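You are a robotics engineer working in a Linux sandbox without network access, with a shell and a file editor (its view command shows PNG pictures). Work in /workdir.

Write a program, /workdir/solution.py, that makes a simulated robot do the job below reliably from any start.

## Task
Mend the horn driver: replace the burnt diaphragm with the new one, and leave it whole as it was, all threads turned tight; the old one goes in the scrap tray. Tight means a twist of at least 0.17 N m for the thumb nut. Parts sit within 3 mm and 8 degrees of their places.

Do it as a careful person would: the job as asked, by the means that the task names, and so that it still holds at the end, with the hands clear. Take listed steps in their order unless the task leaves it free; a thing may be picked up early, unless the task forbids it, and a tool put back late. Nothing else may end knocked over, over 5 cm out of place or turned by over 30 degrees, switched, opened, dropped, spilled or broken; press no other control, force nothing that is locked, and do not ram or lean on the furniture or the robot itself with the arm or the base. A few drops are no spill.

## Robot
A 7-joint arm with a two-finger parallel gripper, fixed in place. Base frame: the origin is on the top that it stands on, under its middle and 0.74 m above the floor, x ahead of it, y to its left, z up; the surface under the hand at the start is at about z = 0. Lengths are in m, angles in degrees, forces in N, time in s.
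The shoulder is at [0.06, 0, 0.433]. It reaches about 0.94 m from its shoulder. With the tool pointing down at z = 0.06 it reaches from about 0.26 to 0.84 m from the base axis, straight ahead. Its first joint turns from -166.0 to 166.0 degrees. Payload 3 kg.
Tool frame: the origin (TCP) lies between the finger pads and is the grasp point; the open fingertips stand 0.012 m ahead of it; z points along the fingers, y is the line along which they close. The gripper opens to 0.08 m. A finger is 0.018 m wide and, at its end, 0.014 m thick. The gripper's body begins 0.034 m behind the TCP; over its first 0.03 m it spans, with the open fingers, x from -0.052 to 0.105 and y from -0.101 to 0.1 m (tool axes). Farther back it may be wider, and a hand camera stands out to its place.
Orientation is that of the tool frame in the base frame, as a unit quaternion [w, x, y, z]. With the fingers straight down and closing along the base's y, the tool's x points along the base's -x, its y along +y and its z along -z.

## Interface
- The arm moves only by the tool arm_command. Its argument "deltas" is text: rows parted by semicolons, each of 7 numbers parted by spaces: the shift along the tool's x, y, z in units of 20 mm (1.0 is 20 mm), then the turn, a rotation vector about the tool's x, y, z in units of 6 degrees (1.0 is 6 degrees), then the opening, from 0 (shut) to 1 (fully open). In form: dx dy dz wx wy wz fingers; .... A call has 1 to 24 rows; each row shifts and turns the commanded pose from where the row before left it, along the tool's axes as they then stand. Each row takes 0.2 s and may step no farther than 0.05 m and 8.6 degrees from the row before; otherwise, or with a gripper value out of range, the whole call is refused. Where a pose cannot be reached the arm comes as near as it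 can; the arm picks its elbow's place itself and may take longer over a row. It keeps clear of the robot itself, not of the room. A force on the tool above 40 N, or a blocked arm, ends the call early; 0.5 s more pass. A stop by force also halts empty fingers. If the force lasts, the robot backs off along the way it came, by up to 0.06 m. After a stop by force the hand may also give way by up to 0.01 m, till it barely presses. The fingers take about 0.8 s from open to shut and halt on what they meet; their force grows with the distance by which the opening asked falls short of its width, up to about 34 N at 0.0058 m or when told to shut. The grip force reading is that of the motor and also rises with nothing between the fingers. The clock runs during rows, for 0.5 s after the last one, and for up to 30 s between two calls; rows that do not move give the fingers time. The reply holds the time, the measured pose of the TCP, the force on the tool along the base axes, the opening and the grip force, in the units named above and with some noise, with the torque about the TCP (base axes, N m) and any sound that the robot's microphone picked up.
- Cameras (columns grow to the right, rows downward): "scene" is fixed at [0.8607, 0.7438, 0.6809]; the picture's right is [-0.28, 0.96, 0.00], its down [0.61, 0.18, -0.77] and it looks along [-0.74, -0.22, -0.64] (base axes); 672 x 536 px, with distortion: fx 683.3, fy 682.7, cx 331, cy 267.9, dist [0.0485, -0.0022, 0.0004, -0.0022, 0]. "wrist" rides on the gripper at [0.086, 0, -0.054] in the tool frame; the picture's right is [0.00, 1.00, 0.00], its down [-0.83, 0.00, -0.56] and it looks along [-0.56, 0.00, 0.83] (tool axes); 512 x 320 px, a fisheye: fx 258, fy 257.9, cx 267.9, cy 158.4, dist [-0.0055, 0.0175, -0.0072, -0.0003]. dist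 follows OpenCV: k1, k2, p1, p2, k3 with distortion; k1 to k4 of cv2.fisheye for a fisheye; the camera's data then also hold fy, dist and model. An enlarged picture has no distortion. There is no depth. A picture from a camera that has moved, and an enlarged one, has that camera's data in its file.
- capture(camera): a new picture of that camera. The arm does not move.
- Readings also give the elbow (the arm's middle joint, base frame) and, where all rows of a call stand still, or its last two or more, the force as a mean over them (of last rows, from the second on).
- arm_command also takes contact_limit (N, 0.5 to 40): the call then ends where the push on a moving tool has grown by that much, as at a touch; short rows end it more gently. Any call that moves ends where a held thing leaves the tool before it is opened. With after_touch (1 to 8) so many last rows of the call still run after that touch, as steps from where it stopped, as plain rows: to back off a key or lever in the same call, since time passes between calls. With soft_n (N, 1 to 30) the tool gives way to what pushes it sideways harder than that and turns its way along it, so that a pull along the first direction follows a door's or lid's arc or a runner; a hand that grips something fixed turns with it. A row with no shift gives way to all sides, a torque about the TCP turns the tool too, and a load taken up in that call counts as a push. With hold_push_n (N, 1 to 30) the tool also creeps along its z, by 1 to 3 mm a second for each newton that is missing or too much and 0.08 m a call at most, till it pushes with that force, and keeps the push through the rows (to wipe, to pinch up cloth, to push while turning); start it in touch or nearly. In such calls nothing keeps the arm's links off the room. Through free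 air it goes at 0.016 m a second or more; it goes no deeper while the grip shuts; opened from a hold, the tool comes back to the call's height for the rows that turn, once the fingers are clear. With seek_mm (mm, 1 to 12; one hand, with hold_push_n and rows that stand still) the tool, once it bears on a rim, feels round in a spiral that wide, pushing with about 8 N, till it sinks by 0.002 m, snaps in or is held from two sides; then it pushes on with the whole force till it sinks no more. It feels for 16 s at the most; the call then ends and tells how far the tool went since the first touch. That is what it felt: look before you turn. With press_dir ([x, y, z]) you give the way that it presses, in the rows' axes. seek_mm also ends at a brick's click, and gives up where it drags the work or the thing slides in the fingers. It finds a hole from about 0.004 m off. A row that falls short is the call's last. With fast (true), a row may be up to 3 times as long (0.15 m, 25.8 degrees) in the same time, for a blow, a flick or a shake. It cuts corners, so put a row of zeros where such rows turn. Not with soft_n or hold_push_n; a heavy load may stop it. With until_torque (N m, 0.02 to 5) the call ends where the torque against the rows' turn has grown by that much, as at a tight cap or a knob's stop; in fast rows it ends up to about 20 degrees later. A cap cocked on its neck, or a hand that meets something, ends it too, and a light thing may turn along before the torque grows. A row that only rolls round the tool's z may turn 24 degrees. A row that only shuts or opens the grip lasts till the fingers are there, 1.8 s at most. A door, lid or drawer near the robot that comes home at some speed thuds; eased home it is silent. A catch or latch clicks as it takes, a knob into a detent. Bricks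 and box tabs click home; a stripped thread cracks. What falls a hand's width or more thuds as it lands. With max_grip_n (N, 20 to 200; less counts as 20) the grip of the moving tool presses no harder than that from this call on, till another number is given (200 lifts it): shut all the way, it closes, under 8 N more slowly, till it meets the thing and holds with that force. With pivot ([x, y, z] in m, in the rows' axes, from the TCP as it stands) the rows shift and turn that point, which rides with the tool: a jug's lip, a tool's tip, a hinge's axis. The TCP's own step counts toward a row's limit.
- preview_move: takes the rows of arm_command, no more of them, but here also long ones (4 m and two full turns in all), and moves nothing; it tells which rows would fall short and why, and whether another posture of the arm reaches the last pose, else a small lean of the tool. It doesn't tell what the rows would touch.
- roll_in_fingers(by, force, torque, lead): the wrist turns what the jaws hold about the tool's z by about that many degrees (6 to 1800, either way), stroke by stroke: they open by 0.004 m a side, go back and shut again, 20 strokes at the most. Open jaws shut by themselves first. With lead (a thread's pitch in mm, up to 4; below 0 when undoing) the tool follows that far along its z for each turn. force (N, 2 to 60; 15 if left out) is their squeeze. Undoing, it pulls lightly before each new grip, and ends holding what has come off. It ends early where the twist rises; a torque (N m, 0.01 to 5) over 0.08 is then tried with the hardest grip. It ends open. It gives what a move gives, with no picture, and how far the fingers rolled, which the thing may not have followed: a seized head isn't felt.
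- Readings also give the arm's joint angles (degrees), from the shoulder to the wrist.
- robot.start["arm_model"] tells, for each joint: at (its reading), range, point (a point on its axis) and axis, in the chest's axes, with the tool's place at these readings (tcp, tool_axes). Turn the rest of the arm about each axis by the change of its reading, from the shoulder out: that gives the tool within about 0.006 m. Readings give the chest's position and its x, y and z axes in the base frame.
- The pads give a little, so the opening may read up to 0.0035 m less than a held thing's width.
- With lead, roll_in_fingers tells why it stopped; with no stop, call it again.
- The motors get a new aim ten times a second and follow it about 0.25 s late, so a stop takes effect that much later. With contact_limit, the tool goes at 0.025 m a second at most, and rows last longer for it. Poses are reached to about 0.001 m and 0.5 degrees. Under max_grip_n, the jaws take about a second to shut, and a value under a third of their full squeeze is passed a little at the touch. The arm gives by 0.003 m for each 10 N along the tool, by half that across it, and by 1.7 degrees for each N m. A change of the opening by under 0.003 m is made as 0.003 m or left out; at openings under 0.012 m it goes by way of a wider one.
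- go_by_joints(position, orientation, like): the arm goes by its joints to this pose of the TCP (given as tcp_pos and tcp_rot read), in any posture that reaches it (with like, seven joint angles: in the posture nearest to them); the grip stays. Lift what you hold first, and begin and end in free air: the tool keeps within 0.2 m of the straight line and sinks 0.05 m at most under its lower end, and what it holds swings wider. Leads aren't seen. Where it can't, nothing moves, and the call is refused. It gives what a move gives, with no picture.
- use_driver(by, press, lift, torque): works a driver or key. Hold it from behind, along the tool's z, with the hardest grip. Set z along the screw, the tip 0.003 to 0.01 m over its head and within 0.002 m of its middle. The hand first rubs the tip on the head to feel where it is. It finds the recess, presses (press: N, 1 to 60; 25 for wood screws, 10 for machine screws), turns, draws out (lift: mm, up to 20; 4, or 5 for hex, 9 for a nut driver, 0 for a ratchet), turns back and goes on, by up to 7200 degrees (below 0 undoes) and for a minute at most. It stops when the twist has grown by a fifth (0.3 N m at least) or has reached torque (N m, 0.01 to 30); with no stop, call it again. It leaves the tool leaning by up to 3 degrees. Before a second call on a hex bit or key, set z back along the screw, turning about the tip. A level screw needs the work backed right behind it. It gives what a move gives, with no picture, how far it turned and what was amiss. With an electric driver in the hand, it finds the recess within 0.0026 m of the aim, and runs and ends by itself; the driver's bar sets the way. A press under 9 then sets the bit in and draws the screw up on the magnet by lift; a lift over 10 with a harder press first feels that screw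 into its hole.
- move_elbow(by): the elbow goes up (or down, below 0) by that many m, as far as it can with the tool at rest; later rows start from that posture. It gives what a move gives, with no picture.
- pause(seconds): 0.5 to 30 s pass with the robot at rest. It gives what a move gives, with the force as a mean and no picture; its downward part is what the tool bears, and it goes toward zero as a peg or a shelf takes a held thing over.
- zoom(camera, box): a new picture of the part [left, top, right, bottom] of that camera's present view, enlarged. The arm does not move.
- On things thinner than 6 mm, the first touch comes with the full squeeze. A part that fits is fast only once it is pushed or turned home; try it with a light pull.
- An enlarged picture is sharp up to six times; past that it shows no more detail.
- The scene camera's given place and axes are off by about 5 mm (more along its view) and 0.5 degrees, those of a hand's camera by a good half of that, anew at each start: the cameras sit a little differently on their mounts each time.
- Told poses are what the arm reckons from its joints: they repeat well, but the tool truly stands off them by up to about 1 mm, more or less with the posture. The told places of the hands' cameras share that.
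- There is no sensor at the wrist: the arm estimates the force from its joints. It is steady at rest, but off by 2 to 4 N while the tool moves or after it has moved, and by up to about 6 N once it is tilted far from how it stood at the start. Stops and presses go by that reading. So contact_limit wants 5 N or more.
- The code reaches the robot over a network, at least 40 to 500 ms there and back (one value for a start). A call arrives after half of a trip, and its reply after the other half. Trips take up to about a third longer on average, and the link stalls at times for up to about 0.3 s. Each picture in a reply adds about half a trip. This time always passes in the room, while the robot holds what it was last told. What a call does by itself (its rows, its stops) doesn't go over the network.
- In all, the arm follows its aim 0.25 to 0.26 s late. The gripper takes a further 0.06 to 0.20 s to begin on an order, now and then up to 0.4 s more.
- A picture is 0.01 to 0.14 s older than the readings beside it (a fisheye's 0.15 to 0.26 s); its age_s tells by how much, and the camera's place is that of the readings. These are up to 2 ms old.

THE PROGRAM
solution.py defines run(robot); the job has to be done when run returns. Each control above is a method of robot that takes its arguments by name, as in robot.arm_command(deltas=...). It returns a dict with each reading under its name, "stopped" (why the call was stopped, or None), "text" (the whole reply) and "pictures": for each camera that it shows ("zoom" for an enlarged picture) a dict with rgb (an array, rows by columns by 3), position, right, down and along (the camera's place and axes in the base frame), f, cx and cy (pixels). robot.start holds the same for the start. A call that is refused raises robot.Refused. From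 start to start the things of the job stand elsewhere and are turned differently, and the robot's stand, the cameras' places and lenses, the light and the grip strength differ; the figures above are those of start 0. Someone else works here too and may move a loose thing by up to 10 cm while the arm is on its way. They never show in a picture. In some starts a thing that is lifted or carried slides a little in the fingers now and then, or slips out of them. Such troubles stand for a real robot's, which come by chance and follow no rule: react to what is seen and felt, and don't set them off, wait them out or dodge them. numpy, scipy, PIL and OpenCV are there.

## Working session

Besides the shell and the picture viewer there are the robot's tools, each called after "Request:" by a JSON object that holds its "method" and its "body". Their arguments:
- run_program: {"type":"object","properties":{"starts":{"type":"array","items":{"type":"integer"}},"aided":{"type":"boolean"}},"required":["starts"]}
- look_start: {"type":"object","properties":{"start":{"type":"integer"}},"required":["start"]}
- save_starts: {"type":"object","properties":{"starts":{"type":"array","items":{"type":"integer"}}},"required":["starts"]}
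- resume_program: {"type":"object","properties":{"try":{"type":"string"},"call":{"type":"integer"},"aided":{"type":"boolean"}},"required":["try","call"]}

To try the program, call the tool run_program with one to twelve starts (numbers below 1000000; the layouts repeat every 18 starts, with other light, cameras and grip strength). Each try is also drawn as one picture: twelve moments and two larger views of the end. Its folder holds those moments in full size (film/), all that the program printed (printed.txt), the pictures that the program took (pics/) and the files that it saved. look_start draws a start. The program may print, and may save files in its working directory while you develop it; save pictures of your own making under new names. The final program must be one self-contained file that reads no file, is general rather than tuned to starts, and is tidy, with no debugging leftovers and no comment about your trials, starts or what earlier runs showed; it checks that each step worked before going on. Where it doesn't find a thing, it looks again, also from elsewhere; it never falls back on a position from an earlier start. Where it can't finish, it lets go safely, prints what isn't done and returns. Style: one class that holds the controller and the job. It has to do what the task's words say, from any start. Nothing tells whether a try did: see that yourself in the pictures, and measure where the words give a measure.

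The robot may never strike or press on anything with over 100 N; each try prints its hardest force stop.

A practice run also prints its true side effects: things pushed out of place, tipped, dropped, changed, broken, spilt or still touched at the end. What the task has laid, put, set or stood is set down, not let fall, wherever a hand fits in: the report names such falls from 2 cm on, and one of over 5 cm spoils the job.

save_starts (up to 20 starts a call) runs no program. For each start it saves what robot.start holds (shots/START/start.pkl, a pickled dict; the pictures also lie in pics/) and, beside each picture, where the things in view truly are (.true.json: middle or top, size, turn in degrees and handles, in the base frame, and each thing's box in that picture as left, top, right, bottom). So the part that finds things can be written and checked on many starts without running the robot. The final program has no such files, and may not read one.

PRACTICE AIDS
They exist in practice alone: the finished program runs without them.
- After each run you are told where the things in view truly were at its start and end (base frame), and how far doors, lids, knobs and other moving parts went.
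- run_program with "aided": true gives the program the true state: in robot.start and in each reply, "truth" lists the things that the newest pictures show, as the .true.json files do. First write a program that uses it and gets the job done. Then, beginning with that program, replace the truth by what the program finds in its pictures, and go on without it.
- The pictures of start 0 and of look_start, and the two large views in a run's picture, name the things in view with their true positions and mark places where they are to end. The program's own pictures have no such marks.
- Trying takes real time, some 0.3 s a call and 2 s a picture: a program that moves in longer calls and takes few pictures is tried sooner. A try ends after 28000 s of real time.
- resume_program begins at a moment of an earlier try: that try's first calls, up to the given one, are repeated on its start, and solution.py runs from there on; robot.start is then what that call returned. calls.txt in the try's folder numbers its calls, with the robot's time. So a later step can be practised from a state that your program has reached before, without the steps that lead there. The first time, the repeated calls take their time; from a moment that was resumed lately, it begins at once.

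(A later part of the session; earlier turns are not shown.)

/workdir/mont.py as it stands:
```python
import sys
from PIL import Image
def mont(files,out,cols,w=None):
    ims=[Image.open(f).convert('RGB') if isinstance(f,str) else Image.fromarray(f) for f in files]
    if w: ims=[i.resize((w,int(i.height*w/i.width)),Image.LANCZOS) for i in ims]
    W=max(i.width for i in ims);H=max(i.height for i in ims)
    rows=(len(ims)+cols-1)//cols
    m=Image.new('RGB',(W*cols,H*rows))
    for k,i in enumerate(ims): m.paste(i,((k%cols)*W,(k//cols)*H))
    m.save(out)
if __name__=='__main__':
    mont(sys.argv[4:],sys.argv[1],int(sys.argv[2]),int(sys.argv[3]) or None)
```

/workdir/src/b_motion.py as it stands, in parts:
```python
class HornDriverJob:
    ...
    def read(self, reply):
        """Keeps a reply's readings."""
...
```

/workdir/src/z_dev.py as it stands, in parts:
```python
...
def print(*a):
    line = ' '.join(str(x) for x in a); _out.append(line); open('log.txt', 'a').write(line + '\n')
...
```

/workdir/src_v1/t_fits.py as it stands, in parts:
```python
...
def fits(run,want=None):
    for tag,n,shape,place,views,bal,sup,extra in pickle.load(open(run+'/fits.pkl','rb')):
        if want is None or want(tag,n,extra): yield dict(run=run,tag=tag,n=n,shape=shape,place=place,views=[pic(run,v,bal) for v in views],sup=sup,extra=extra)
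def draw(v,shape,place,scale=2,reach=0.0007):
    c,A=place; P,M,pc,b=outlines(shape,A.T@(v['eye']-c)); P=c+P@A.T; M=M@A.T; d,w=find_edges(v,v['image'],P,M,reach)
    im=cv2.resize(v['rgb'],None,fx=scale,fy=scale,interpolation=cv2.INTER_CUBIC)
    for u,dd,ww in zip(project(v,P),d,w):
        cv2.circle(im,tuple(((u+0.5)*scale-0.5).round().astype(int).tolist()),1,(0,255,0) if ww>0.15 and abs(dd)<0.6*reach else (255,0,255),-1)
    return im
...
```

Request:
{"method": "run_program", "body": {"starts": [2,3,0,4], "aided": true}}

```text
start 2: the program ran to its end; ended at 1034 s after 472 calls; force stops 0; side effects: none; picture: runs/022_start2/film.png
truly, at the start (base frame, m): new diaphragm middle [0.044, -0.591, 0.007], turned 165.0 degrees; driver cover middle [0.17, -0.5, 0.063], turned 90.0 degrees; thumb nut middle [0.124, -0.5, 0.073], turned 90.0 degrees; thumb nut middle [0.193, -0.54, 0.073], turned 90.0 degrees; thumb nut middle [0.193, -0.46, 0.073], turned 90.0 degrees; scrap top [0.15, -0.2, 0.004], turned 86.0 degrees; scrap tray middle [0.15, -0.2, 0.014], turned 86.0 degrees; driver magnet middle [0.17, -0.5, 0.033], turned 90.0 degrees
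truly, at the end (base frame, m): driver cover middle [0.169, -0.5, 0.063], turned 91.0 degrees; thumb nut middle [0.124, -0.5, 0.073], turned 101.0 degrees; thumb nut middle [0.194, -0.539, 0.073], turned -110.0 degrees; thumb nut middle [0.192, -0.459, 0.073], turned 2.0 degrees; burnt diaphragm middle [0.158, -0.196, 0.011], turned 67.0 degrees; scrap top [0.15, -0.2, 0.004], turned 86.0 degrees; driver magnet middle [0.17, -0.5, 0.033], turned 91.0 degrees; cork rest middle [0.18, -0.73, 0.009], turned 98.0 degrees; driver leaflet middle [-0.161, -0.474, 0.133], turned 90.0 degrees; scrap tray middle [0.15, -0.2, 0.014], turned 86.0 degrees
The driver is mended.

start 3: the program ran to its end; ended at 1882 s after 1064 calls; force stops 0; side effects: none; picture: runs/022_start3/film.png
truly, at the start (base frame, m): new diaphragm middle [0.067, -0.777, 0.011], turned 39.0 degrees; driver cover middle [0.12, -0.5, 0.063], turned 90.0 degrees; thumb nut middle [0.074, -0.5, 0.073], turned 90.0 degrees; thumb nut middle [0.143, -0.54, 0.073], turned 90.0 degrees; thumb nut middle [0.143, -0.46, 0.073], turned 90.0 degrees; scrap top [0.1, -0.2, 0.004], turned 86.0 degrees
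truly, at the end (base frame, m): driver cover middle [0.118, -0.497, 0.063], turned 88.0 degrees; thumb nut middle [0.072, -0.497, 0.073], turned 0.0 degrees; thumb nut middle [0.14, -0.539, 0.073], turned 12.0 degrees; thumb nut middle [0.143, -0.459, 0.073], turned -69.0 degrees; burnt diaphragm middle [0.1, -0.205, 0.011], turned 167.0 degrees; scrap top [0.1, -0.2, 0.004], turned 86.0 degrees; driver magnet middle [0.118, -0.498, 0.033], turned 88.0 degrees; cork rest middle [0.054, -0.713, 0.009], turned 78.0 degrees; driver leaflet middle [-0.176, -0.483, 0.133], turned 97.0 degrees; scrap tray middle [0.1, -0.2, 0.014], turned 86.0 degrees
no hold on the new suits its seat; trying again
no hold on the new suits its seat; trying again
the third nut does not go home; trying again
the third nut does not go home; trying again
the third nut does not go home; trying again
The driver is mended.

start 0: the program ran to its end; ended at 1398 s after 800 calls; force stops 0; side effects: none; picture: runs/022_start0/film.png
truly, at the start (base frame, m): new diaphragm middle [0.026, 0.519, 0.017], turned -152.0 degrees; driver cover middle [0.155, 0.552, 0.063], turned 45.0 degrees; thumb nut middle [0.123, 0.584, 0.073], turned 45.0 degrees; thumb nut middle [0.144, 0.507, 0.073], turned 45.0 degrees; thumb nut middle [0.2, 0.563, 0.073], turned 45.0 degrees; scrap top [0.354, 0.778, 0.004], turned 41.0 degrees; cork rest middle [0.032, 0.47, 0.009], turned 44.0 degrees; driver magnet middle [0.156, 0.552, 0.033], turned 45.0 degrees; driver leaflet middle [0.013, 0.764, 0.133], turned 50.0 degrees
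truly, at the end (base frame, m): new diaphragm middle [0.212, 0.385, 0.007], turned -152.0 degrees; driver cover middle [0.348, 0.392, 0.011], turned 43.0 degrees; thumb nut middle [0.308, 0.596, 0.016], turned -109.0 degrees; thumb nut middle [0.115, 0.396, 0.016], turned -143.0 degrees; thumb nut middle [0.309, 0.507, 0.016], turned -136.0 degrees; burnt diaphragm middle [0.351, 0.785, 0.011], turned -44.0 degrees; scrap top [0.354, 0.778, 0.004], turned 41.0 degrees; driver magnet middle [0.157, 0.551, 0.033], turned 46.0 degrees; cork rest middle [0.032, 0.47, 0.009], turned 44.0 degrees; driver leaflet middle [0.013, 0.764, 0.133], turned 50.0 degrees
no hold on the new suits its seat; trying again
no hold on the new suits its seat; trying again
no hold on the new suits its seat; trying again
no hold on the new suits its seat; trying again
no hold on the new suits its seat; trying again
no hold on the new suits its seat; trying again
Stopped, as it failed again and again. Not done: fit the new diaphragm, fit the cover, screw on the first nut, screw on the second nut, screw on the t

start 4: the program ran to its end; ended at 1212 s after 520 calls; force stops 0; side effects: none; picture: runs/022_start4/film.png
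truly, at the start (base frame, m): new diaphragm middle [0.321, -0.637, 0.007], turned -81.0 degrees; driver cover middle [0.22, -0.4, 0.063], turned 90.0 degrees; thumb nut middle [0.174, -0.4, 0.073], turned 90.0 degrees; thumb nut middle [0.243, -0.44, 0.073], turned 90.0 degrees; thumb nut middle [0.243, -0.36, 0.073], turned 90.0 degrees; scrap top [0.2, -0.1, 0.004], turned 86.0 degrees; driver magnet middle [0.22, -0.4, 0.033], turned 90.0 degrees; cork rest middle [0.286, -0.562, 0.009], turned 72.0 degrees; driver leaflet middle [-0.088, -0.45, 0.133], turned 95.0 degrees
truly, at the end (base frame, m): driver cover middle [0.218, -0.401, 0.063], turned 89.0 degrees; thumb nut middle [0.173, -0.4, 0.073], turned -7.0 degrees; thumb nut middle [0.242, -0.44, 0.073], turned -4.0 degrees; thumb nut middle [0.243, -0.361, 0.073], turned 9.0 degrees; burnt diaphragm middle [0.209, -0.096, 0.011], turned -5.0 degrees; scrap top [0.2, -0.1, 0.004], turned 86.0 degrees; driver magnet middle [0.219, -0.4, 0.033], turned 89.0 degrees; cork rest middle [0.286, -0.561, 0.009], turned 72.0 degrees; driver leaflet middle [-0.088, -0.45, 0.133], turned 95.0 degrees; scrap tray middle [0.2, -0.1, 0.014], turned 86.0 degrees
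the arm was stopped on its way: stopped in row 13: the held thing left the tool; the commanded pose is now the measured one; trying again
the cover slipped out of the fingers; trying again
The driver is mended.
```

```bash
cd /workdir; cat runs/022_start0/log.txt | cut -c1-190 | head -90
```

```text
[0 0s] == step survey
   elbow [106.1, 35.0, -23.4, 122.8, 29.5, 27.7, 49.7] -> [99.4, 33.5, -17.2, 123.4, 21.9, 26.0, 54.9] None
   elbow [50.9, 38.4, 26.4, 121.6, -36.5, 27.8, -144.9] -> [58.5, 36.2, 19.3, 122.5, -27.3, 25.3, -151.0] None
   elbow [58.5, 36.2, 19.3, 122.5, -27.3, 25.3, -151.0] -> [68.6, 34.5, 10.3, 123.3, -15.0, 23.3, -159.4] None
[25 36s] driver [155.2 551.3   0. ] yaw 45.5 tilt 0.0 sup 0.86 pins 0.0 true [156. 552.  33.] yaw 45.0 tilt 0
   mount [-0.29 -0.12 -0.46] [ 0.24  0.17 -0.29]
[25 36s] tray True (array([340., 769.,   4.]), 41)
[25 36s] == step put_aside first nut
   elbow [114.0, 37.2, -31.4, 121.6, 37.7, 31.1, 49.6] -> [96.2, 32.5, -14.5, 123.2, 17.7, 26.3, 62.8] None
[31 61s] driver [155.5 551.6   0. ] yaw 45.3 tilt 0.0 sup 0.90 pins 0.0 true [156. 552.  33.] yaw 45.0 tilt 0
(2.4 -4 0.02)(2.3 -7 0.10)(2.8 -6 0.07)(1.9 -1 0.09)(1.6 -4 -0.02)(1.8 -1 -0.03)(2.3 -7 0.12)(1.6 -2 0.06)(1.6 -2 -0.11)(0.9 -1 -0.03)[54 140s] take first nut precheck 0.90 open 0.024 grip 3
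[57 145s] held first nut [0.1 0.8 0.5] lean [0.  1.4] yaw 113.1 sup 0.87 open 0.024
   elbow [48.1, 44.3, 34.4, 114.3, -43.1, 35.0, -134.8] -> [78.1, 36.7, 5.3, 116.9, -6.9, 26.8, -158.1] None
[64 159s] lower first nut [308.6 595.9  26. ] turn-az 180 lean [-1.3  0.6] above 0.3 miss [-0.2  0.  -0.1]
[67 162s] shows first nut [308.2 595.1  25.5] yaw 0.3 tilt 0.0 sup 0.88 true [308. 596.  16.] yaw -109.0 tilt 0
[67 162s] == step put_aside second nut
   elbow [119.1, 39.5, -36.7, 120.8, 43.5, 33.7, 45.5] -> [91.3, 31.8, -10.2, 123.3, 12.8, 25.9, 65.7] None
[73 176s] driver [154.8 551.5   0. ] yaw 45.9 tilt 0.0 sup 0.88 pins 0.0 true [156. 551.  33.] yaw 45.0 tilt 0
(0.9 -4 0.08)[82 193s] take second nut precheck 0.88 open 0.0238 grip 34.2 F [0.9, 1.0, -4.0]
(1.1 -6 0.13)(1.0 -4 0.00)(1.5 -7 0.09)(1.4 -8 0.09)(1.4 -8 0.10)(1.0 -4 -0.05)(1.1 -4 -0.02)(1.4 -8 -0.06)(0.3 -0 0.11)[101 262s] take second nut precheck 0.88 open 0.024 grip 34.1 F [0.2, 
[104 266s] held second nut [ 0.4  0.8 -0.7] lean [-0.1  1.7] yaw 116.4 sup 0.81 open 0.024
   elbow [36.5, 38.8, 38.7, 128.6, -52.9, 29.7, -126.4] -> [62.3, 30.5, 15.3, 131.8, -23.4, 20.0, -146.1] None
[110 278s] lower second nut [115.3 396.7  24.9] turn-az 130 lean [-1.   1.4] above 0.7 miss [-0.  -0.2  0. ]
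[113 282s] shows second nut [114.3 395.6  25.5] yaw -31.7 tilt 0.0 sup 0.86 true [115. 396.  16.] yaw -143.0 tilt 0
[113 282s] == step put_aside third nut
   elbow [109.2, 35.1, -26.6, 122.6, 32.2, 28.8, 53.2] -> [101.5, 33.1, -19.3, 123.3, 23.6, 26.7, 58.9] None
[119 294s] driver [155.  551.2   0. ] yaw 45.5 tilt 0.0 sup 0.92 pins 0.0 true [155. 551.  33.] yaw 45.0 tilt 0
   elbow [101.5, 33.1, -19.3, 123.3, 23.6, 26.7, 58.9] -> [88.8, 31.3, -7.6, 124.1, 9.5, 24.8, 68.7] None
(1.0 -3 0.07)[129 312s] take third nut precheck 0.92 open 0.0238 grip 33.7 F [0.3, 2.7, -3.3]
(1.0 -2 0.07)[132 321s] take third nut precheck 0.92 open 0.0238 grip 34.2 F [-5.5, -4.2, -1.6]
(1.5 -1 -0.02)(2.0 -5 0.16)(1.2 -0 0.11)(1.6 -5 0.17)(1.4 -6 0.00)(1.4 -6 0.07)(1.9 -2 0.01)(-0.0 -1 0.04)[149 383s] take third nut precheck 0.92 open 0.024 grip 33.6 F [0.8, 1.5, -0.6]
[152 387s] held third nut [-0.1  0.4 -0.2] lean [-0.   0.2] yaw 121.8 sup 0.88 open 0.024
   elbow [34.6, 47.2, 40.2, 114.3, -50.3, 38.0, -129.7] -> [69.6, 36.3, 5.8, 117.8, -7.8, 26.5, -156.5] None
[158 399s] lower third nut [308.6 507.4  25.3] turn-az 150 lean [-0.1  0.1] above 0.3 miss [-0.1 -0.  -0.3]
[161 403s] shows third nut [308.4 506.5  25.5] yaw -24.5 tilt 0.0 sup 0.82 true [309. 507.  16.] yaw -136.0 tilt 0
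[161 403s] == step put_aside cover
[164 407s] driver [156.3 551.5   0. ] yaw 46.9 tilt 0.0 sup 0.85 pins 0.0 true [157. 551.  33.] yaw 46.0 tilt 0
[165 407s] grasp cover [156.3 551.5  71.8] turn-az 117 lean [ 0. -0.] gap 7.5
[171 420s] take cover precheck 0.85 open 0.0596 grip 34.5 F [-0.2, 2.2, 2.6]
[174 424s] held cover [0.2 0.6 6.1] lean [-0.  -0.1] yaw -150.1 sup 0.81 open 0.0596
[182 439s] lower cover [347.5 391.3  19.1] turn-az 140 lean [ 0.  -0.1] above 0.8 miss [ 0.2 -0.  -0.1]
[185 443s] shows cover [347.7 391.1  13. ] yaw 43.4 tilt 0.0 sup 0.76 true [348. 392.  11.] yaw 43.0 tilt 0
[185 443s] == step scrap_burnt
[188 448s] tray True (array([350., 780.,   4.]), 42)
[191 453s] driver [156.5 551.3   0. ] yaw 46.8 tilt 0.0 sup 0.92 pins 0.0 true [157. 551.  33.] yaw 46.0 tilt 0
[192 453s] grasp burnt [156.5 551.3  69.7] turn-az 112 lean [ 0. -0.] gap 5.4
[198 464s] take burnt precheck 0.99 open 0.0506 grip 33.7 F [1.5, -0.2, 2.5]
[201 468s] held burnt [-0.2  0.6 12.8] lean [-0.1  0.2] yaw -144.7 sup 0.94 open 0.0506
[209 488s] lower burnt [350.9 773.2  33.2] turn-az 40 lean [32.  0.] above -0.6 miss [ 0.1  0.7 -0.3]
[212 492s] shows burnt [350.7 784.9  12.5] yaw -43.1 tilt 0.0 sup 0.95 true [351. 785.  11.] yaw -44.0 tilt 0
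[215 496s] tray True (array([353., 781.,   4.]), 41)
[215 496s] == step put_on new
[224 510s] loose new [ 25.5 519.2  18.4] yaw 28.8 tilt 30.5 sup 0.96 true [ 26. 519.  17.] yaw -152.0 tilt 31
[226 510s] grasp new [ 24.4 524.4  29.2] turn-az 51 lean [-26.   -5.6] gap 10.8
[233 530s] take new precheck 0.99 open 0.0506 grip 33.5 F [0.7, 1.9, 1.9]
[236 534s] held new [ 0.3  0.8 11.9] lean [0.2 5. ] yaw -115.2 sup 0.97 open 0.0506
[240 544s] lower new [211.6 385.2  20.4] turn-az 80 lean [2.8 4.2] above -0.1 miss [ 0.4  0.1 -0.1]
[243 548s] shows new [210.2 386.    8.5] yaw 33.7 tilt 0.0 sup 0.99 true [211. 386.   7.] yaw -147.0 tilt 0
[246 551s] shows new [210.9 385.9   8.5] yaw 33.6 tilt 0.0 sup 0.99 true [211. 386.   7.] yaw -147.0 tilt 0
[247 551s] grasp new [210.9 385.9  16.5] turn-az 55 lean [ 0. -0.] gap 24.5
[257 569s] take new precheck 0.99 open 0.0512 grip 34.3 F [1.5, 0.8, 2.7]
[260 574s] held new [0.4 0.6 7.1] lean [ 0.  -0.3] yaw -90.1 sup 0.96 open 0.0512
[267 585s] lower new [210.9 385.6  15.6] turn-az 50 lean [-0.2 -0.2] above 0.5 miss [0.1 0.1 0.2]
[270 589s] shows new [210.9 385.7   8.5] yaw 28.9 tilt 0.0 sup 0.99 true [211. 386.   7.] yaw -151.0 tilt 0
[273 592s] shows new [210.9 386.    8.5] yaw 28.9 tilt 0.0 sup 0.99 true [211. 386.   7.] yaw -151.0 tilt 0
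[274 592s] grasp new [210.9 386.   16.5] turn-az 50 lean [ 0. -0.] gap 20.5
[284 609s] take new precheck 1.00 open 0.0512 grip 33.6 F [0.4, 1.4, 1.7]
[287 614s] held new [0.4 0.8 6.4] lean [ 0.1 -0. ] yaw -89.9 sup 0.97 open 0.0512
[293 624s] lower new [211.1 385.6  14.9] turn-az 50 lean [-0.  -0.1] above 0.4 miss [-0.3  0.1 -0.1]
[296 628s] shows new [210.9 385.2   8.5] yaw 28.4 tilt 0.0 sup 1.00 true [211. 386.   7.] yaw -152.0 tilt 0
[299 631s] shows new [210.7 385.4   8.5] yaw 28.4 tilt 0.0 sup 1.00 true [211. 386.   7.] yaw -152.0 tilt 0
[300 631s] grasp new [210.7 385.4  16.5] turn-az 50 lean [ 0. -0.] gap 20.5
[307 645s] take new precheck 1.00 open 0.0512 grip 34.2 F [1.0, 1.6, 2.5]
[310 649s] held new [0.4 0.3 7.1] lean [0.1 0.2] yaw -90.0 sup 0.97 open 0.0512
[315 658s] lower new [210.7 385.4  15.6] turn-az 50 lean [ 0.2 -0. ] above 0.5 miss [0.4 0.4 0. ]
[318 662s] shows new [210.7 385.3   8.5] yaw 28.9 tilt 0.0 sup 0.99 true [211. 386.   7.] yaw -151.0 tilt 0
no hold on the new suits its seat; trying again
[323 668s] shows new [210.7 385.5   8.5] yaw 28.9 tilt 0.0 sup 0.99 true [211. 386.   7.] yaw -151.0 tilt 0
[324 668s] grasp new [210.7 385.5  16.5] turn-az 50 lean [ 0. -0.] gap 20.5
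[334 686s] take new precheck 0.99 open 0.0512 grip 33.3 F [1.8, 2.1, 2.0]
[337 690s] held new [0.6 0.1 7. ] lean [-0.   0.1] yaw -90.1 sup 0.97 open 0.0512
[342 700s] lower new [210.4 385.5  15.5] turn-az 50 lean [0.1 0. ] above 0.6 miss [ 0.2  0.5 -0.2]
[345 704s] shows new [210.3 385.9   8.5] yaw 28.5 tilt 0.0 sup 0.99 true [211. 386.   7.] yaw -152.0 tilt 0
[348 707s] shows new [210.4 385.8   8.5] yaw 28.5 tilt 0.0 sup 0.99 true [211. 386.   7.] yaw -152.0 tilt 0
[349 707s] grasp new [210.4 385.8  16.5] turn-az 50 lean [ 0. -0.] gap 20.5
[359 724s] take new precheck 1.00 open 0.0512 grip 34.0 F [0.8, 1.9, 2.2]
[362 728s] held new [0.6 0.5 6.4] lean [-0.4 -0.3] yaw -89.8 sup 0.97 open 0.0512
[367 738s] lower new [210.8 385.7  14.8] turn-az 50 lean [-0.4  0.2] above 0.7 miss [ 0.  -0.  -0.2]
[370 741s] shows new [210.4 385.5   8.5] yaw 28.7 tilt 0.0 sup 1.00 true [211. 386.   7.] yaw -152.0 tilt 0
[373 744s] shows new [210.3 385.7   8.5] yaw 28.7 tilt 0.0 sup 0.99 true [211. 386.   7.] yaw -152.0 tilt 0
```

```bash
cd /workdir && cat > el.py <<'E'
import sys,re,numpy as np
for run in sys.argv[1:]:
    R=[]
    for l in open(run+'/joints.txt'):
        m=re.findall(r'\[([^\]]*)\]',l); j,t,e=[np.array(eval(x)) for x in m[:3]]
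        b=np.arctan2(t[1],t[0]-0.06); R.append((int(l.split()[0]),(e[:2]-[0.06,0])@[-np.sin(b),np.cos(b)],*j))
    R=np.array(R); print(run,'aside',np.percentile(R[:,1],[0,5,50,95,100]).round(2),'jmin',R[:,2:].min(0),'jmax',R[:,2:].max(0))
E
python3 el.py runs/022_*; grep -c elbow runs/022_*/log.txt; grep -v elbow runs/022_start3/log.txt | cut -c1-190 | sed -n '28,200p' | grep -v "^\[[0-9 s]*\] \(take\|grasp\|shows\) new" | cut -c1-150 | tail -95
```

```text
runs/022_start0 aside [-0.14 -0.12 -0.01  0.03  0.12] jmin [  34.6   -0.4  -36.7   51.8  -57.3   -5.1 -175.9] jmax [119.1  83.2  40.2 154.   43.5  57.3  94.6]
runs/022_start2 aside [-0.14 -0.12 -0.01  0.11  0.16] jmin [-119.7   -9.9  -43.1  104.3  -59.3  -12.2 -169.3] jmax [-16.7  53.3  38.3 168.2  63.2  46.7  94.1]
runs/022_start3 aside [-0.16 -0.11 -0.01  0.09  0.14] jmin [-131.3   -6.2  -37.9   49.6 -140.7  -21.9 -168.8] jmax [-38.1  80.6  47.3 170.1  58.6  56.9  72.7]
runs/022_start4 aside [-0.18 -0.1  -0.    0.09  0.13] jmin [-126.2  -13.2  -35.1   81.7  -70.8  -10.5 -185. ] jmax [-14.7  65.7  40.5 170.8  60.7  44.1  84.3]
runs/022_start0/log.txt:10
runs/022_start2/log.txt:18
runs/022_start3/log.txt:17
runs/022_start4/log.txt:14
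[447 784s] lower new [ 190.3 -354.5   16. ] turn-az -40 lean [ 0.1 -0.2] above 0.4 miss [ 0.1  0.2 -0.1]
[464 805s] held new [0.4 0.2 7.1] lean [-0.3  0. ] yaw 149.9 sup 0.98 open 0.0508
[468 812s] lower new [ 189.9 -354.9   15.6] turn-az -40 lean [-0.1 -0.3] above 0.4 miss [0.1 0.3 0.1]
[488 837s] held new [0.  0.1 7.3] lean [0.2 0.2] yaw 150.2 sup 0.97 open 0.0508
[496 848s] lower new [ 190.1 -354.6   15.8] turn-az -40 lean [-0.2  0.3] above -0.1 miss [-0.3  0.8  0. ]
[513 870s] held new [ 0.  -0.1  7.6] lean [-0.  -0.1] yaw 149.8 sup 0.99 open 0.0508
[517 876s] driver [ 120.1 -498.4    0. ] yaw -29.2 tilt 0.0 sup 0.87 pins 120 true [ 121. -499.   33.] yaw 91.0 tilt 0
[518 876s] held new [-0.4  0.3  7.8] lean [ 0.1 -0.2] yaw 149.9 sup 1.00 open 0.0508
[526 890s] lower new [ 119.7 -498.1   65.5] turn-az 24 lean [ 0. -0.] above -0.1 miss [-0.1  0.4  0.1]
[531 896s] driver [ 120.4 -498.     0. ] yaw -29.2 tilt 0.0 sup 0.85 pins 120 true [ 121. -499.   33.] yaw 91.0 tilt 0
[531 896s] == step put_on cover
[534 898s] driver [ 120.2 -497.9    0. ] yaw -29.1 tilt 0.0 sup 0.87 pins 120 true [ 121. -499.   33.] yaw 91.0 tilt 0
[537 901s] shows cover [ 369.6 -463.5   13. ] yaw -26.5 tilt 0.0 sup 0.96 true [ 370. -464.   11.] yaw 93.0 tilt 0
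[538 901s] grasp cover [ 369.6 -463.5   19.5] turn-az 60 lean [ 0. -0.] gap 31.5
[545 915s] take cover precheck 0.88 open 0.0596 grip 44.0 F [-1.4, 3.5, 2.0]
[548 919s] held cover [0.2 0.2 5.7] lean [ 0.2 -2.1] yaw -30.1 sup 0.67 open 0.0596
[551 923s] held cover [0.  0.3 5.6] lean [ 0.3 -2.1] yaw -29.4 sup 0.60 open 0.0596
[556 933s] lower cover [ 120.4 -498.2   70.9] turn-az 83 lean [-0.3  2.1] above -0.2 miss [-0.4 -0.4 -0.1]
[561 939s] driver [ 119.9 -498.4    0. ] yaw -29.3 tilt 0.0 sup 0.87 pins 120 true [ 121. -499.   33.] yaw 91.0 tilt 0
[561 939s] == step start_nut first nut
[564 942s] shows first nut [ 274.8 -541.9   25.5] yaw -51.7 tilt 0.0 sup 0.89 true [ 275. -543.   16.] yaw -119.0 tilt 0
[565 942s] grasp first nut [ 274.8 -541.9   26. ] turn-az 87 lean [ 0. -0.] gap 15.7
[575 957s] take first nut precheck 0.87 open 0.024 grip 44.2 F [-0.2, 2.6, 0.4]
[578 961s] held first nut [ 1.2  0.2 -0.1] lean [-0.   0.7] yaw -70.0 sup 0.83 open 0.024
[583 966s] driver [ 120.  -498.5    0. ] yaw -29.3 tilt 0.0 sup 0.79 pins 120 true [ 121. -499.   33.] yaw 91.0 tilt 0
[584 966s] held first nut [ 1.6 -0.2 -0.6] lean [-0.   0.7] yaw -70.0 sup 0.92 open 0.0239
[592 978s] lower first nut [ 142.6 -456.5   87.7] turn-az 163 lean [ 0. -0.] above 2.0 miss [-0.1 -0.8 -0. ]
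   ! 593 arm_command stopped in row 3: the torque grew by the amount asked; the commanded p F [0.3, 1.9, 1.8]
(0.0 2 0.07!)(0.0 0 0.05)(-1.0 4 0.06)(0.2 2 0.04)(0.4 1 -0.08)(0.1 0 0.02)   ! 605 arm_command stopped in row 4: the torque grew by the amount asked;
(0.0 0 0.08!)(0.4 1 -0.08)   ! 609 arm_command stopped in row 4: the torque grew by the amount asked; the commanded p F [-0.4, 2.4, 0.8]
(0.0 1 0.03!)[611 1035s] == step start_nut second nut
[614 1038s] shows second nut [ 256.8 -413.4   25.5] yaw 0.9 tilt 0.0 sup 0.89 true [ 257. -414.   16.] yaw -68.0 tilt 0
[615 1038s] grasp second nut [ 256.8 -413.4   26. ] turn-az 60 lean [ 0. -0.] gap 15.7
[621 1049s] take second nut precheck 0.89 open 0.025 grip 44.3 F [0.2, 1.7, 1.3]
[624 1053s] held second nut [ 1.4  0.2 -1. ] lean [-0.   0.9] yaw 5.0 sup 0.88 open 0.025
[628 1057s] driver [ 120.  -498.1    0. ] yaw -28.5 tilt 0.0 sup 0.75 pins 120 true [ 121. -499.   33.] yaw 91.0 tilt 0
[629 1057s] held second nut [ 1.4 -0.5 -0.9] lean [-0.2  0.8] yaw 5.0 sup 0.88 open 0.025
[633 1065s] lower second nut [  74.  -497.5   87.4] turn-az 163 lean [ 0. -0.] above 1.0 miss [-0.7 -0.4  0.1]
   ! 634 arm_command stopped in row 4: the torque grew by the amount asked; the commanded p F [-1.8, 3.2, 3.7]
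(0.0 4 0.00!)(-0.2 2 0.03)(-0.3 3 0.09)   ! 640 arm_command stopped in row 7: the torque grew by the amount asked; the commanded p F [0.8, 0.8, -0.5]
(0.0 -0 0.05!)(0.4 4 0.08)   ! 644 arm_command stopped in row 5: the torque grew by the amount asked; the commanded p F [0.8, 3.7, 0.9]
(0.0 1 -0.06!)   ! 646 arm_command stopped in row 5: the torque grew by the amount asked; the commanded p F [-0.3, 2.0, 1.1]
(0.0 1 -0.09!)   ! 648 arm_command stopped in row 7: the torque grew by the amount asked; the commanded p F [-0.3, 0.8, 1.2]
(0.0 1 -0.01!)[650 1112s] == step start_nut third nut
[653 1115s] shows third nut [ 227.  -617.3   25.5] yaw 3.4 tilt 0.0 sup 0.89 true [ 227. -618.   16.] yaw -64.0 tilt 0
[654 1115s] grasp third nut [ 227.  -617.3   26. ] turn-az 63 lean [ 0. -0.] gap 15.7
[664 1131s] take third nut precheck 0.91 open 0.0239 grip 44.1 F [-3.2, 0.9, 2.3]
[667 1135s] held third nut [ 0.1  0.1 -0.4] lean [0.  0.8] yaw 14.9 sup 0.88 open 0.0239
[671 1140s] driver [ 118.8 -497.9    0. ] yaw -31.0 tilt 0.0 sup 0.70 pins 120 true [ 119. -499.   33.] yaw 89.0 tilt 0
[672 1140s] held third nut [ 0.8 -0.2 -1. ] lean [-0.2  0.6] yaw 14.9 sup 0.87 open 0.0239
[676 1147s] lower third nut [ 141.  -537.    87.3] turn-az 163 lean [ 0. -0.] above 3.4 miss [ 0.3  0.  -0. ]
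[680 1151s] driver [ 118.7 -497.9    0. ] yaw -34.0 tilt 0.0 sup 0.68 pins 120 true [ 119. -499.   33.] yaw 89.0 tilt 0
[681 1151s] held third nut [ 0.6 -0.3 -0.8] lean [-0.3  0.6] yaw 14.9 sup 0.87 open 0.0239
[688 1161s] lower third nut [ 138.6 -538.2   87.5] turn-az 163 lean [ 0. -0.] above 3.1 miss [0.1 0.  0.2]
[692 1165s] driver [ 118.7 -497.7    0. ] yaw -32.7 tilt 0.0 sup 0.68 pins 120 true [ 119. -499.   33.] yaw 89.0 tilt 0
[693 1165s] held third nut [ 0.  -0.5 -0.5] lean [-0.3  0.6] yaw 14.9 sup 0.85 open 0.0239
[697 1172s] lower third nut [ 140.  -538.2   87.8] turn-az 163 lean [ 0. -0.] above 2.2 miss [ 0.5 -0.9  0.1]
[701 1176s] driver [ 118.4 -497.7    0. ] yaw -32.9 tilt 0.0 sup 0.69 pins 120 true [ 119. -499.   33.] yaw 89.0 tilt 0
[702 1176s] held third nut [ 0.7 -0.4  0.5] lean [-0.4  0.8] yaw 14.9 sup 0.90 open 0.0239
[707 1185s] lower third nut [ 138.3 -537.6   88.8] turn-az 163 lean [ 0. -0.] above 3.0 miss [-0.2  0.1 -0.1]
[711 1189s] driver [ 118.3 -497.9    0. ] yaw -32.5 tilt 0.0 sup 0.67 pins 120 true [ 119. -499.   33.] yaw 89.0 tilt 0
[712 1189s] held third nut [ 0.8 -0.4  0.7] lean [-0.5  0.9] yaw 14.9 sup 0.90 open 0.0239
[716 1196s] lower third nut [ 139.2 -536.8   89. ] turn-az 163 lean [ 0. -0.] above 2.7 miss [ 0.   0.4 -0.2]
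[720 1200s] driver [ 118.4 -497.9    0. ] yaw -33.0 tilt 0.0 sup 0.69 pins 120 true [ 119. -499.   33.] yaw 89.0 tilt 0
[721 1200s] held third nut [ 0.9 -0.3  0.4] lean [-0.5  1. ] yaw 14.9 sup 0.91 open 0.0239
[726 1208s] lower third nut [ 139.  -538.1   88.7] turn-az 163 lean [ 0. -0.] above 3.0 miss [ 0.  -0.1  0.2]
the third nut does not go home; trying again
[736 1224s] lower third nut [ 207.7 -629.6   25.9] turn-az 160 lean [1.1 0.4] above 1.0 miss [ 0.4 -0.7 -0. ]
[739 1227s] shows third nut [ 207.9 -629.5   25.5] yaw 98.1 tilt 0.0 sup 0.86 true [ 208. -630.   16.] yaw 26.0 tilt 0
[742 1229s] shows third nut [ 207.8 -629.6   25.5] yaw 98.1 tilt 0.0 sup 0.88 true [ 208. -630.   16.] yaw 26.0 tilt 0
[743 1229s] grasp third nut [ 207.8 -629.6   26. ] turn-az 165 lean [ 0. -0.] gap 33.7
[753 1244s] take third nut precheck 0.83 open 0.0238 grip 43.5 F [-0.4, 2.6, 4.0]
[756 1248s] held third nut [ 1.4 -0.4 -0.1] lean [-0.   0.3] yaw 10.2 sup 0.88 open 0.0238
[760 1252s] driver [ 118.7 -497.7    0. ] yaw -33.1 tilt 0.0 sup 0.69 pins 120 true [ 119. -499.   33.] yaw 89.0 tilt 0
[761 1252s] held third nut [ 1.3 -0.3 -0. ] lean [-0.1  0.4] yaw 10.2 sup 0.87 open 0.0238
[769 1263s] lower third nut [ 139.4 -537.2   88.3] turn-az 163 lean [ 0. -0.] above 2.9 miss [-0.4  0.3  0.2]
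[773 1267s] driver [ 118.5 -498.3    0. ] yaw -32.7 tilt 0.0 sup 0.69 pins 120 true [ 119. -499.   33.] yaw 89.0 tilt 0
[774 1267s] held third nut [ 1.7 -0.4  0.1] lean [0.  0.3] yaw 10.2 sup 0.86 open 0.0239
[782 1278s] lower third nut [ 139.5 -537.3   88.4] turn-az 163 lean [ 0. -0.] above 2.2 miss [ 0.6 -1.   0.3]
[786 1283s] driver [ 118.3 -497.6    0. ] yaw -32.3 tilt 0.0 sup 0.71 pins 120 true [ 119. -499.   33.] yaw 89.0 tilt 0
[787 1283s] held third nut [ 2.  -0.5  1.1] lean [-0.1  3.5] yaw 10.2 sup 0.88 open 0.0239
[794 1293s] lower third nut [ 140.4 -534.7   89.3] turn-az 163 lean [ 0. -0.] above 2.9 miss [ 0.   0.1 -0.2]
[798 1297s] driver [ 118.4 -497.7    0. ] yaw -32.3 tilt 0.0 sup 0.67 pins 120 true [ 119. -499.   33.] yaw 89.0 tilt 0
[799 1297s] held third nut [ 1.6 -0.4  1.1] lean [-0.2  3.7] yaw 10.2 sup 0.88 open 0.0239
[807 1309s] lower third nut [ 139.  -535.1   89.4] turn-az 163 lean [ 0. -0.] above 3.1 miss [0.1 0.5 0.4]
[811 1313s] driver [ 118.4 -497.8    0. ] yaw -32.4 tilt 0.0 sup 0.67 pins 120 true [ 119. -499.   33.] yaw 89.0 tilt 0
[812 1313s] held third nut [ 1.9 -0.6  0.9] lean [-0.3  3.6] yaw 10.2 sup 0.83 open 0.0239
[816 1320s] lower third nut [ 139.5 -534.3   89.2] turn-az 163 lean [ 0. -0.] above 3.3 miss [-0.  -0.5 -0. ]
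[820 1324s] driver [ 118.2 -497.5    0. ] yaw -32.3 tilt 0.0 sup 0.70 pins 120 true [ 119. -499.   33.] yaw 89.0 tilt 0
[821 1324s] held third nut [ 1.4 -0.5  1.3] lean [-0.4  3.6] yaw 10.2 sup 0.90 open 0.0239
[829 1335s] lower third nut [ 139.3 -535.8   89.5] turn-az 163 lean [ 0. -0.] above 2.7 miss [ 1.1 -0.6 -0. ]
the third nut does not go home; trying again
[836 1347s] lower third nut [ 253.8 -411.2   26.9] turn-az 140 lean [ 3.6 -0.5] above 3.0 miss [ 0.5 -0.3  0. ]
[839 1351s] shows third nut [ 253.8 -412.1   25.5] yaw 85.4 tilt 0.0 sup 0.89 true [ 254. -413.   16.] yaw 19.0 tilt 0
[842 1353s] shows third nut [ 253.7 -412.2   25.5] yaw 85.4 tilt 0.0 sup 0.90 true [ 254. -413.   16.] yaw 19.0 tilt 0
```

```bash
cd /workdir && for s in 2 3 4; do grep -A12 "step tighten first" runs/022_start$s/log.txt | grep -v elbow| cut -c1-150;  grep -h "rolled" runs/022_start$s/log.txt | tr '\n' ' '; echo; done; grep -v elbow runs/022_start4/log.txt | cut -c1-170 | sed -n '20,62p'
```

```text
(0.0 1 -0.05!)[421 811s] == step tighten first nut
[425 817s] driver [ 169.3 -500.4    0. ] yaw -27.8 tilt 0.0 sup 0.53 pins 120 true [ 170. -500.   33.] yaw 91.0 tilt 0
   ! 430 roll_in_fingers the twist at the wrist rose to the torque asked for F [0.7, -1.1, 0.0]
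   rolled 359.0
[432 854s] == step tighten second nut
[437 862s] driver [ 169.2 -500.7    0. ] yaw -29.4 tilt 0.0 sup 0.57 pins 120 true [ 170. -500.   33.] yaw 91.0 tilt 0
   rolled 400.0
   rolled 400.0
   rolled 400.0
   ! 450 roll_in_fingers the twist at the wrist rose to the torque asked for F [0.1, -0.9, 0.6]
   rolled 8.0
[452 975s] == step tighten third nut
   rolled 359.0    rolled 400.0    rolled 400.0    rolled 400.0    rolled 8.0    rolled 400.0    rolled 32.0 
(0.0 3 0.20!)[1010 1594s] == step tighten first nut
[1014 1597s] driver [ 118.2 -497.6    0. ] yaw -31.4 tilt 0.0 sup 0.66 pins 120 true [ 118. -499.   33.] yaw 88.0 tilt 0
   rolled 400.0
   ! 1021 roll_in_fingers the twist at the wrist rose to the torque asked for F [-1.2, 3.4, -0.6]
   rolled 233.0
[1023 1657s] == step tighten second nut
[1030 1669s] driver [ 118.1 -497.1    0. ] yaw -32.2 tilt 0.0 sup 0.71 pins 120 true [ 118. -499.   33.] yaw 88.0 tilt 0
   rolled 400.0
   rolled 400.0
   ! 1043 roll_in_fingers the twist at the wrist rose to the torque asked for F [-0.9, 2.9, -0.5]
   rolled 400.0    rolled 233.0    rolled 400.0    rolled 400.0    rolled 265.0    rolled 400.0    rolled 400.0    rolled 340.0 
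(0.0 -0 0.15!)[479 1081s] == step tighten first nut
[483 1086s] driver [ 219.  -401.2    0. ] yaw -31.5 tilt 0.0 sup 0.67 pins 120 true [ 219. -400.   33.] yaw 89.0 tilt 0
   ! 491 roll_in_fingers the twist at the wrist rose to the torque asked for F [1.4, 0.7, -0.7]
   rolled 2.0
[493 1114s] == step tighten second nut
[497 1118s] driver [ 218.9 -401.3    0. ] yaw -31.5 tilt 0.0 sup 0.69 pins 120 true [ 219. -400.   33.] yaw 89.0 tilt 0
   ! 501 roll_in_fingers the twist at the wrist rose to the torque asked for F [1.8, 1.4, -0.6]
   rolled 17.0
[503 1142s] == step tighten third nut
[507 1146s] driver [ 218.8 -401.3    0. ] yaw -31.4 tilt 0.0 sup 0.70 pins 120 true [ 219. -400.   33.] yaw 89.0 tilt 0
   rolled 400.0
   ! 515 roll_in_fingers the twist at the wrist rose to the torque asked for F [0.2, 1.0, -1.0]
   rolled 170.0
   rolled 2.0    rolled 17.0    rolled 400.0    rolled 170.0 
[145 390s] held third nut [ 1.   0.2 -0.4] lean [-0.1  0.6] yaw -95.3 sup 0.78 open 0.024
[154 408s] lower third nut [ 310.  -266.3   25.1] turn-az 140 lean [0.6 0.1] above 0.8 miss [-0.2  0.6  0.2]
[157 412s] shows third nut [ 309.5 -265.    25.5] yaw -2.0 tilt 0.0 sup 0.81 true [ 309. -265.   16.] yaw -66.0 tilt 0
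[157 412s] == step put_aside cover
[160 416s] driver [ 220.2 -399.9    0. ] yaw -30.2 tilt 0.0 sup 0.87 pins 0.0 true [ 220. -400.   33.] yaw 90.0 tilt 0
[161 416s] grasp cover [ 220.2 -399.9   73.8] turn-az 68 lean [ 0. -0.] gap 9.0
[169 433s] take cover precheck 0.86 open 0.0596 grip 39.4 F [0.8, 0.9, -0.7]
[172 437s] held cover [-0.2 -0.1  8.5] lean [-0.  -2.3] yaw -29.6 sup 0.59 open 0.0596
   ! 174 arm_command stopped in row 13: the held thing left the tool; the commanded pose is F [2.8, 0.5, -0.6]
the arm was stopped on its way: stopped in row 13: the held thing left the tool; the commanded pose is now the measured one; trying again
the cover slipped out of the fingers; trying again
[185 458s] loose cover [ 485.7 -400.4   13.2] yaw -32.7 tilt 0.1 sup 0.91 true [ 485. -400.   11.] yaw 87.0 tilt 0
[187 458s] grasp cover [ 485.7 -400.4   19.7] turn-az -79 lean [-0.  -0.1] gap 23.6
[196 478s] take cover precheck 0.82 open 0.0596 grip 39.3 F [1.0, 0.0, -0.3]
[199 483s] held cover [ 0.1  0.1 14.7] lean [-0.  -0.2] yaw 89.9 sup 0.80 open 0.0593
[207 497s] lower cover [ 485.  -400.    27.7] turn-az -80 lean [ 0.1 -0.1] above 0.1 miss [ 0.3 -0.   0.1]
[210 501s] shows cover [ 485.5 -400.    13. ] yaw -33.2 tilt 0.0 sup 0.86 true [ 485. -400.   11.] yaw 87.0 tilt 0
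[210 501s] == step scrap_burnt
[213 506s] tray True (array([ 196., -100.,    4.]), 86)
[216 511s] driver [ 220.3 -400.1    0. ] yaw -30.2 tilt 0.0 sup 0.84 pins 0.0 true [ 220. -400.   33.] yaw 90.0 tilt 0
[217 511s] grasp burnt [ 220.3 -400.1   69.7] turn-az -57 lean [ 0. -0.] gap 5.4
[225 526s] take burnt precheck 1.00 open 0.0508 grip 39.0 F [1.1, 0.5, -1.1]
[228 531s] held burnt [ 0.3  0.2 12.3] lean [-0.2 -0.2] yaw 112.3 sup 0.81 open 0.0508
[238 566s] lower burnt [ 208.4 -104.5   31.1] turn-az 179 lean [20.8 12. ] above -1.0 miss [-0.3  0.  -0. ]
[241 570s] shows burnt [208.2 -95.3  12.5] yaw -102.4 tilt 0.0 sup 0.86 true [209. -96.  11.] yaw -5.0 tilt 0
[244 574s] tray True (array([194., -95.,   4.]), 86)
[244 574s] == step put_on new
[251 587s] loose new [ 320.6 -637.     8.8] yaw -81.5 tilt 0.3 sup 0.98 true [ 321. -637.    7.] yaw -81.0 tilt 0
[253 587s] grasp new [ 320.6 -637.    16.8] turn-az 16 lean [ 0.3 -0.1] gap 25.2
[263 608s] take new precheck 0.93 open 0.0508 grip 38.6 F [-0.1, -0.4, -0.8]
[266 613s] held new [-0.1  0.   8.2] lean [-0.2 -0.2] yaw -30.2 sup 0.98 open 0.0508
[270 619s] driver [ 219.9 -400.1    0. ] yaw -30.1 tilt 0.0 sup 0.84 pins 120 true [ 220. -400.   33.] yaw 90.0 tilt 0
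[271 619s] held new [ 0.2 -0.2  7.9] lean [-0.2 -0.2] yaw -30.3 sup 0.99 open 0.0508
[277 633s] lower new [ 220.3 -400.1   65.6] turn-az 8 lean [ 0. -0.] above 0.3 miss [ 0.3 -0.1 -0.1]
[282 639s] driver [ 220.2 -399.9    0. ] yaw -30.1 tilt 0.0 sup 0.95 pins 120 true [ 220. -400.   33.] yaw 90.0 tilt 0
[282 639s] == step put_on cover
[285 642s] driver [ 220.2 -400.     0. ] yaw -30.1 tilt 0.0 sup 0.94 pins 120 true [ 220. -400.   33.] yaw 90.0 tilt 0
[289 648s] shows cover [ 485.5 -400.    13. ] yaw -33.2 tilt 0.0 sup 0.96 true [ 485. -400.   11.] yaw 87.0 tilt 0
[290 648s] grasp cover [ 485.5 -400.    19.5] turn-az 40 lean [ 0. -0.] gap 31.5
[300 668s] take cover precheck 0.88 open 0.0598 grip 39.5 F [1.1, 1.0, 0.1]
[303 673s] held cover [ 0.3 -0.1  5.5] lean [-0.  -2.7] yaw -30.4 sup 0.58 open 0.0598
[306 678s] held cover [0.1 0.1 5.1] lean [ 0.  -0.7] yaw -30.2 sup 0.77 open 0.0598
[314 694s] lower cover [ 220.2 -400.    70.4] turn-az 68 lean [ 0. -0.] above 0.2 miss [-0.3 -0.8 -0.5]
```

```bash
cd /workdir && cat > src/t_a.py <<'E'
exec(open('src/t_fits.py').read().split("if __name__")[0])
ims=[]
for run,n in (('022_start4',303),('022_start4',306),('022_start3',551),('022_start0',174)):
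    for f in fits('runs/'+run,lambda t,m,e:m==n):
        v=dict(f['views'][0]); v['rgb']=np.uint8(255*(v['rgb']/255.)**0.6)
        im=draw(v,f['shape'],f['place'],4); ims.append(im[300:1500,250:1800])
mont(ims,'v/a.png',2,950)
E
python3 src/t_a.py
```

```text
(no output)
```

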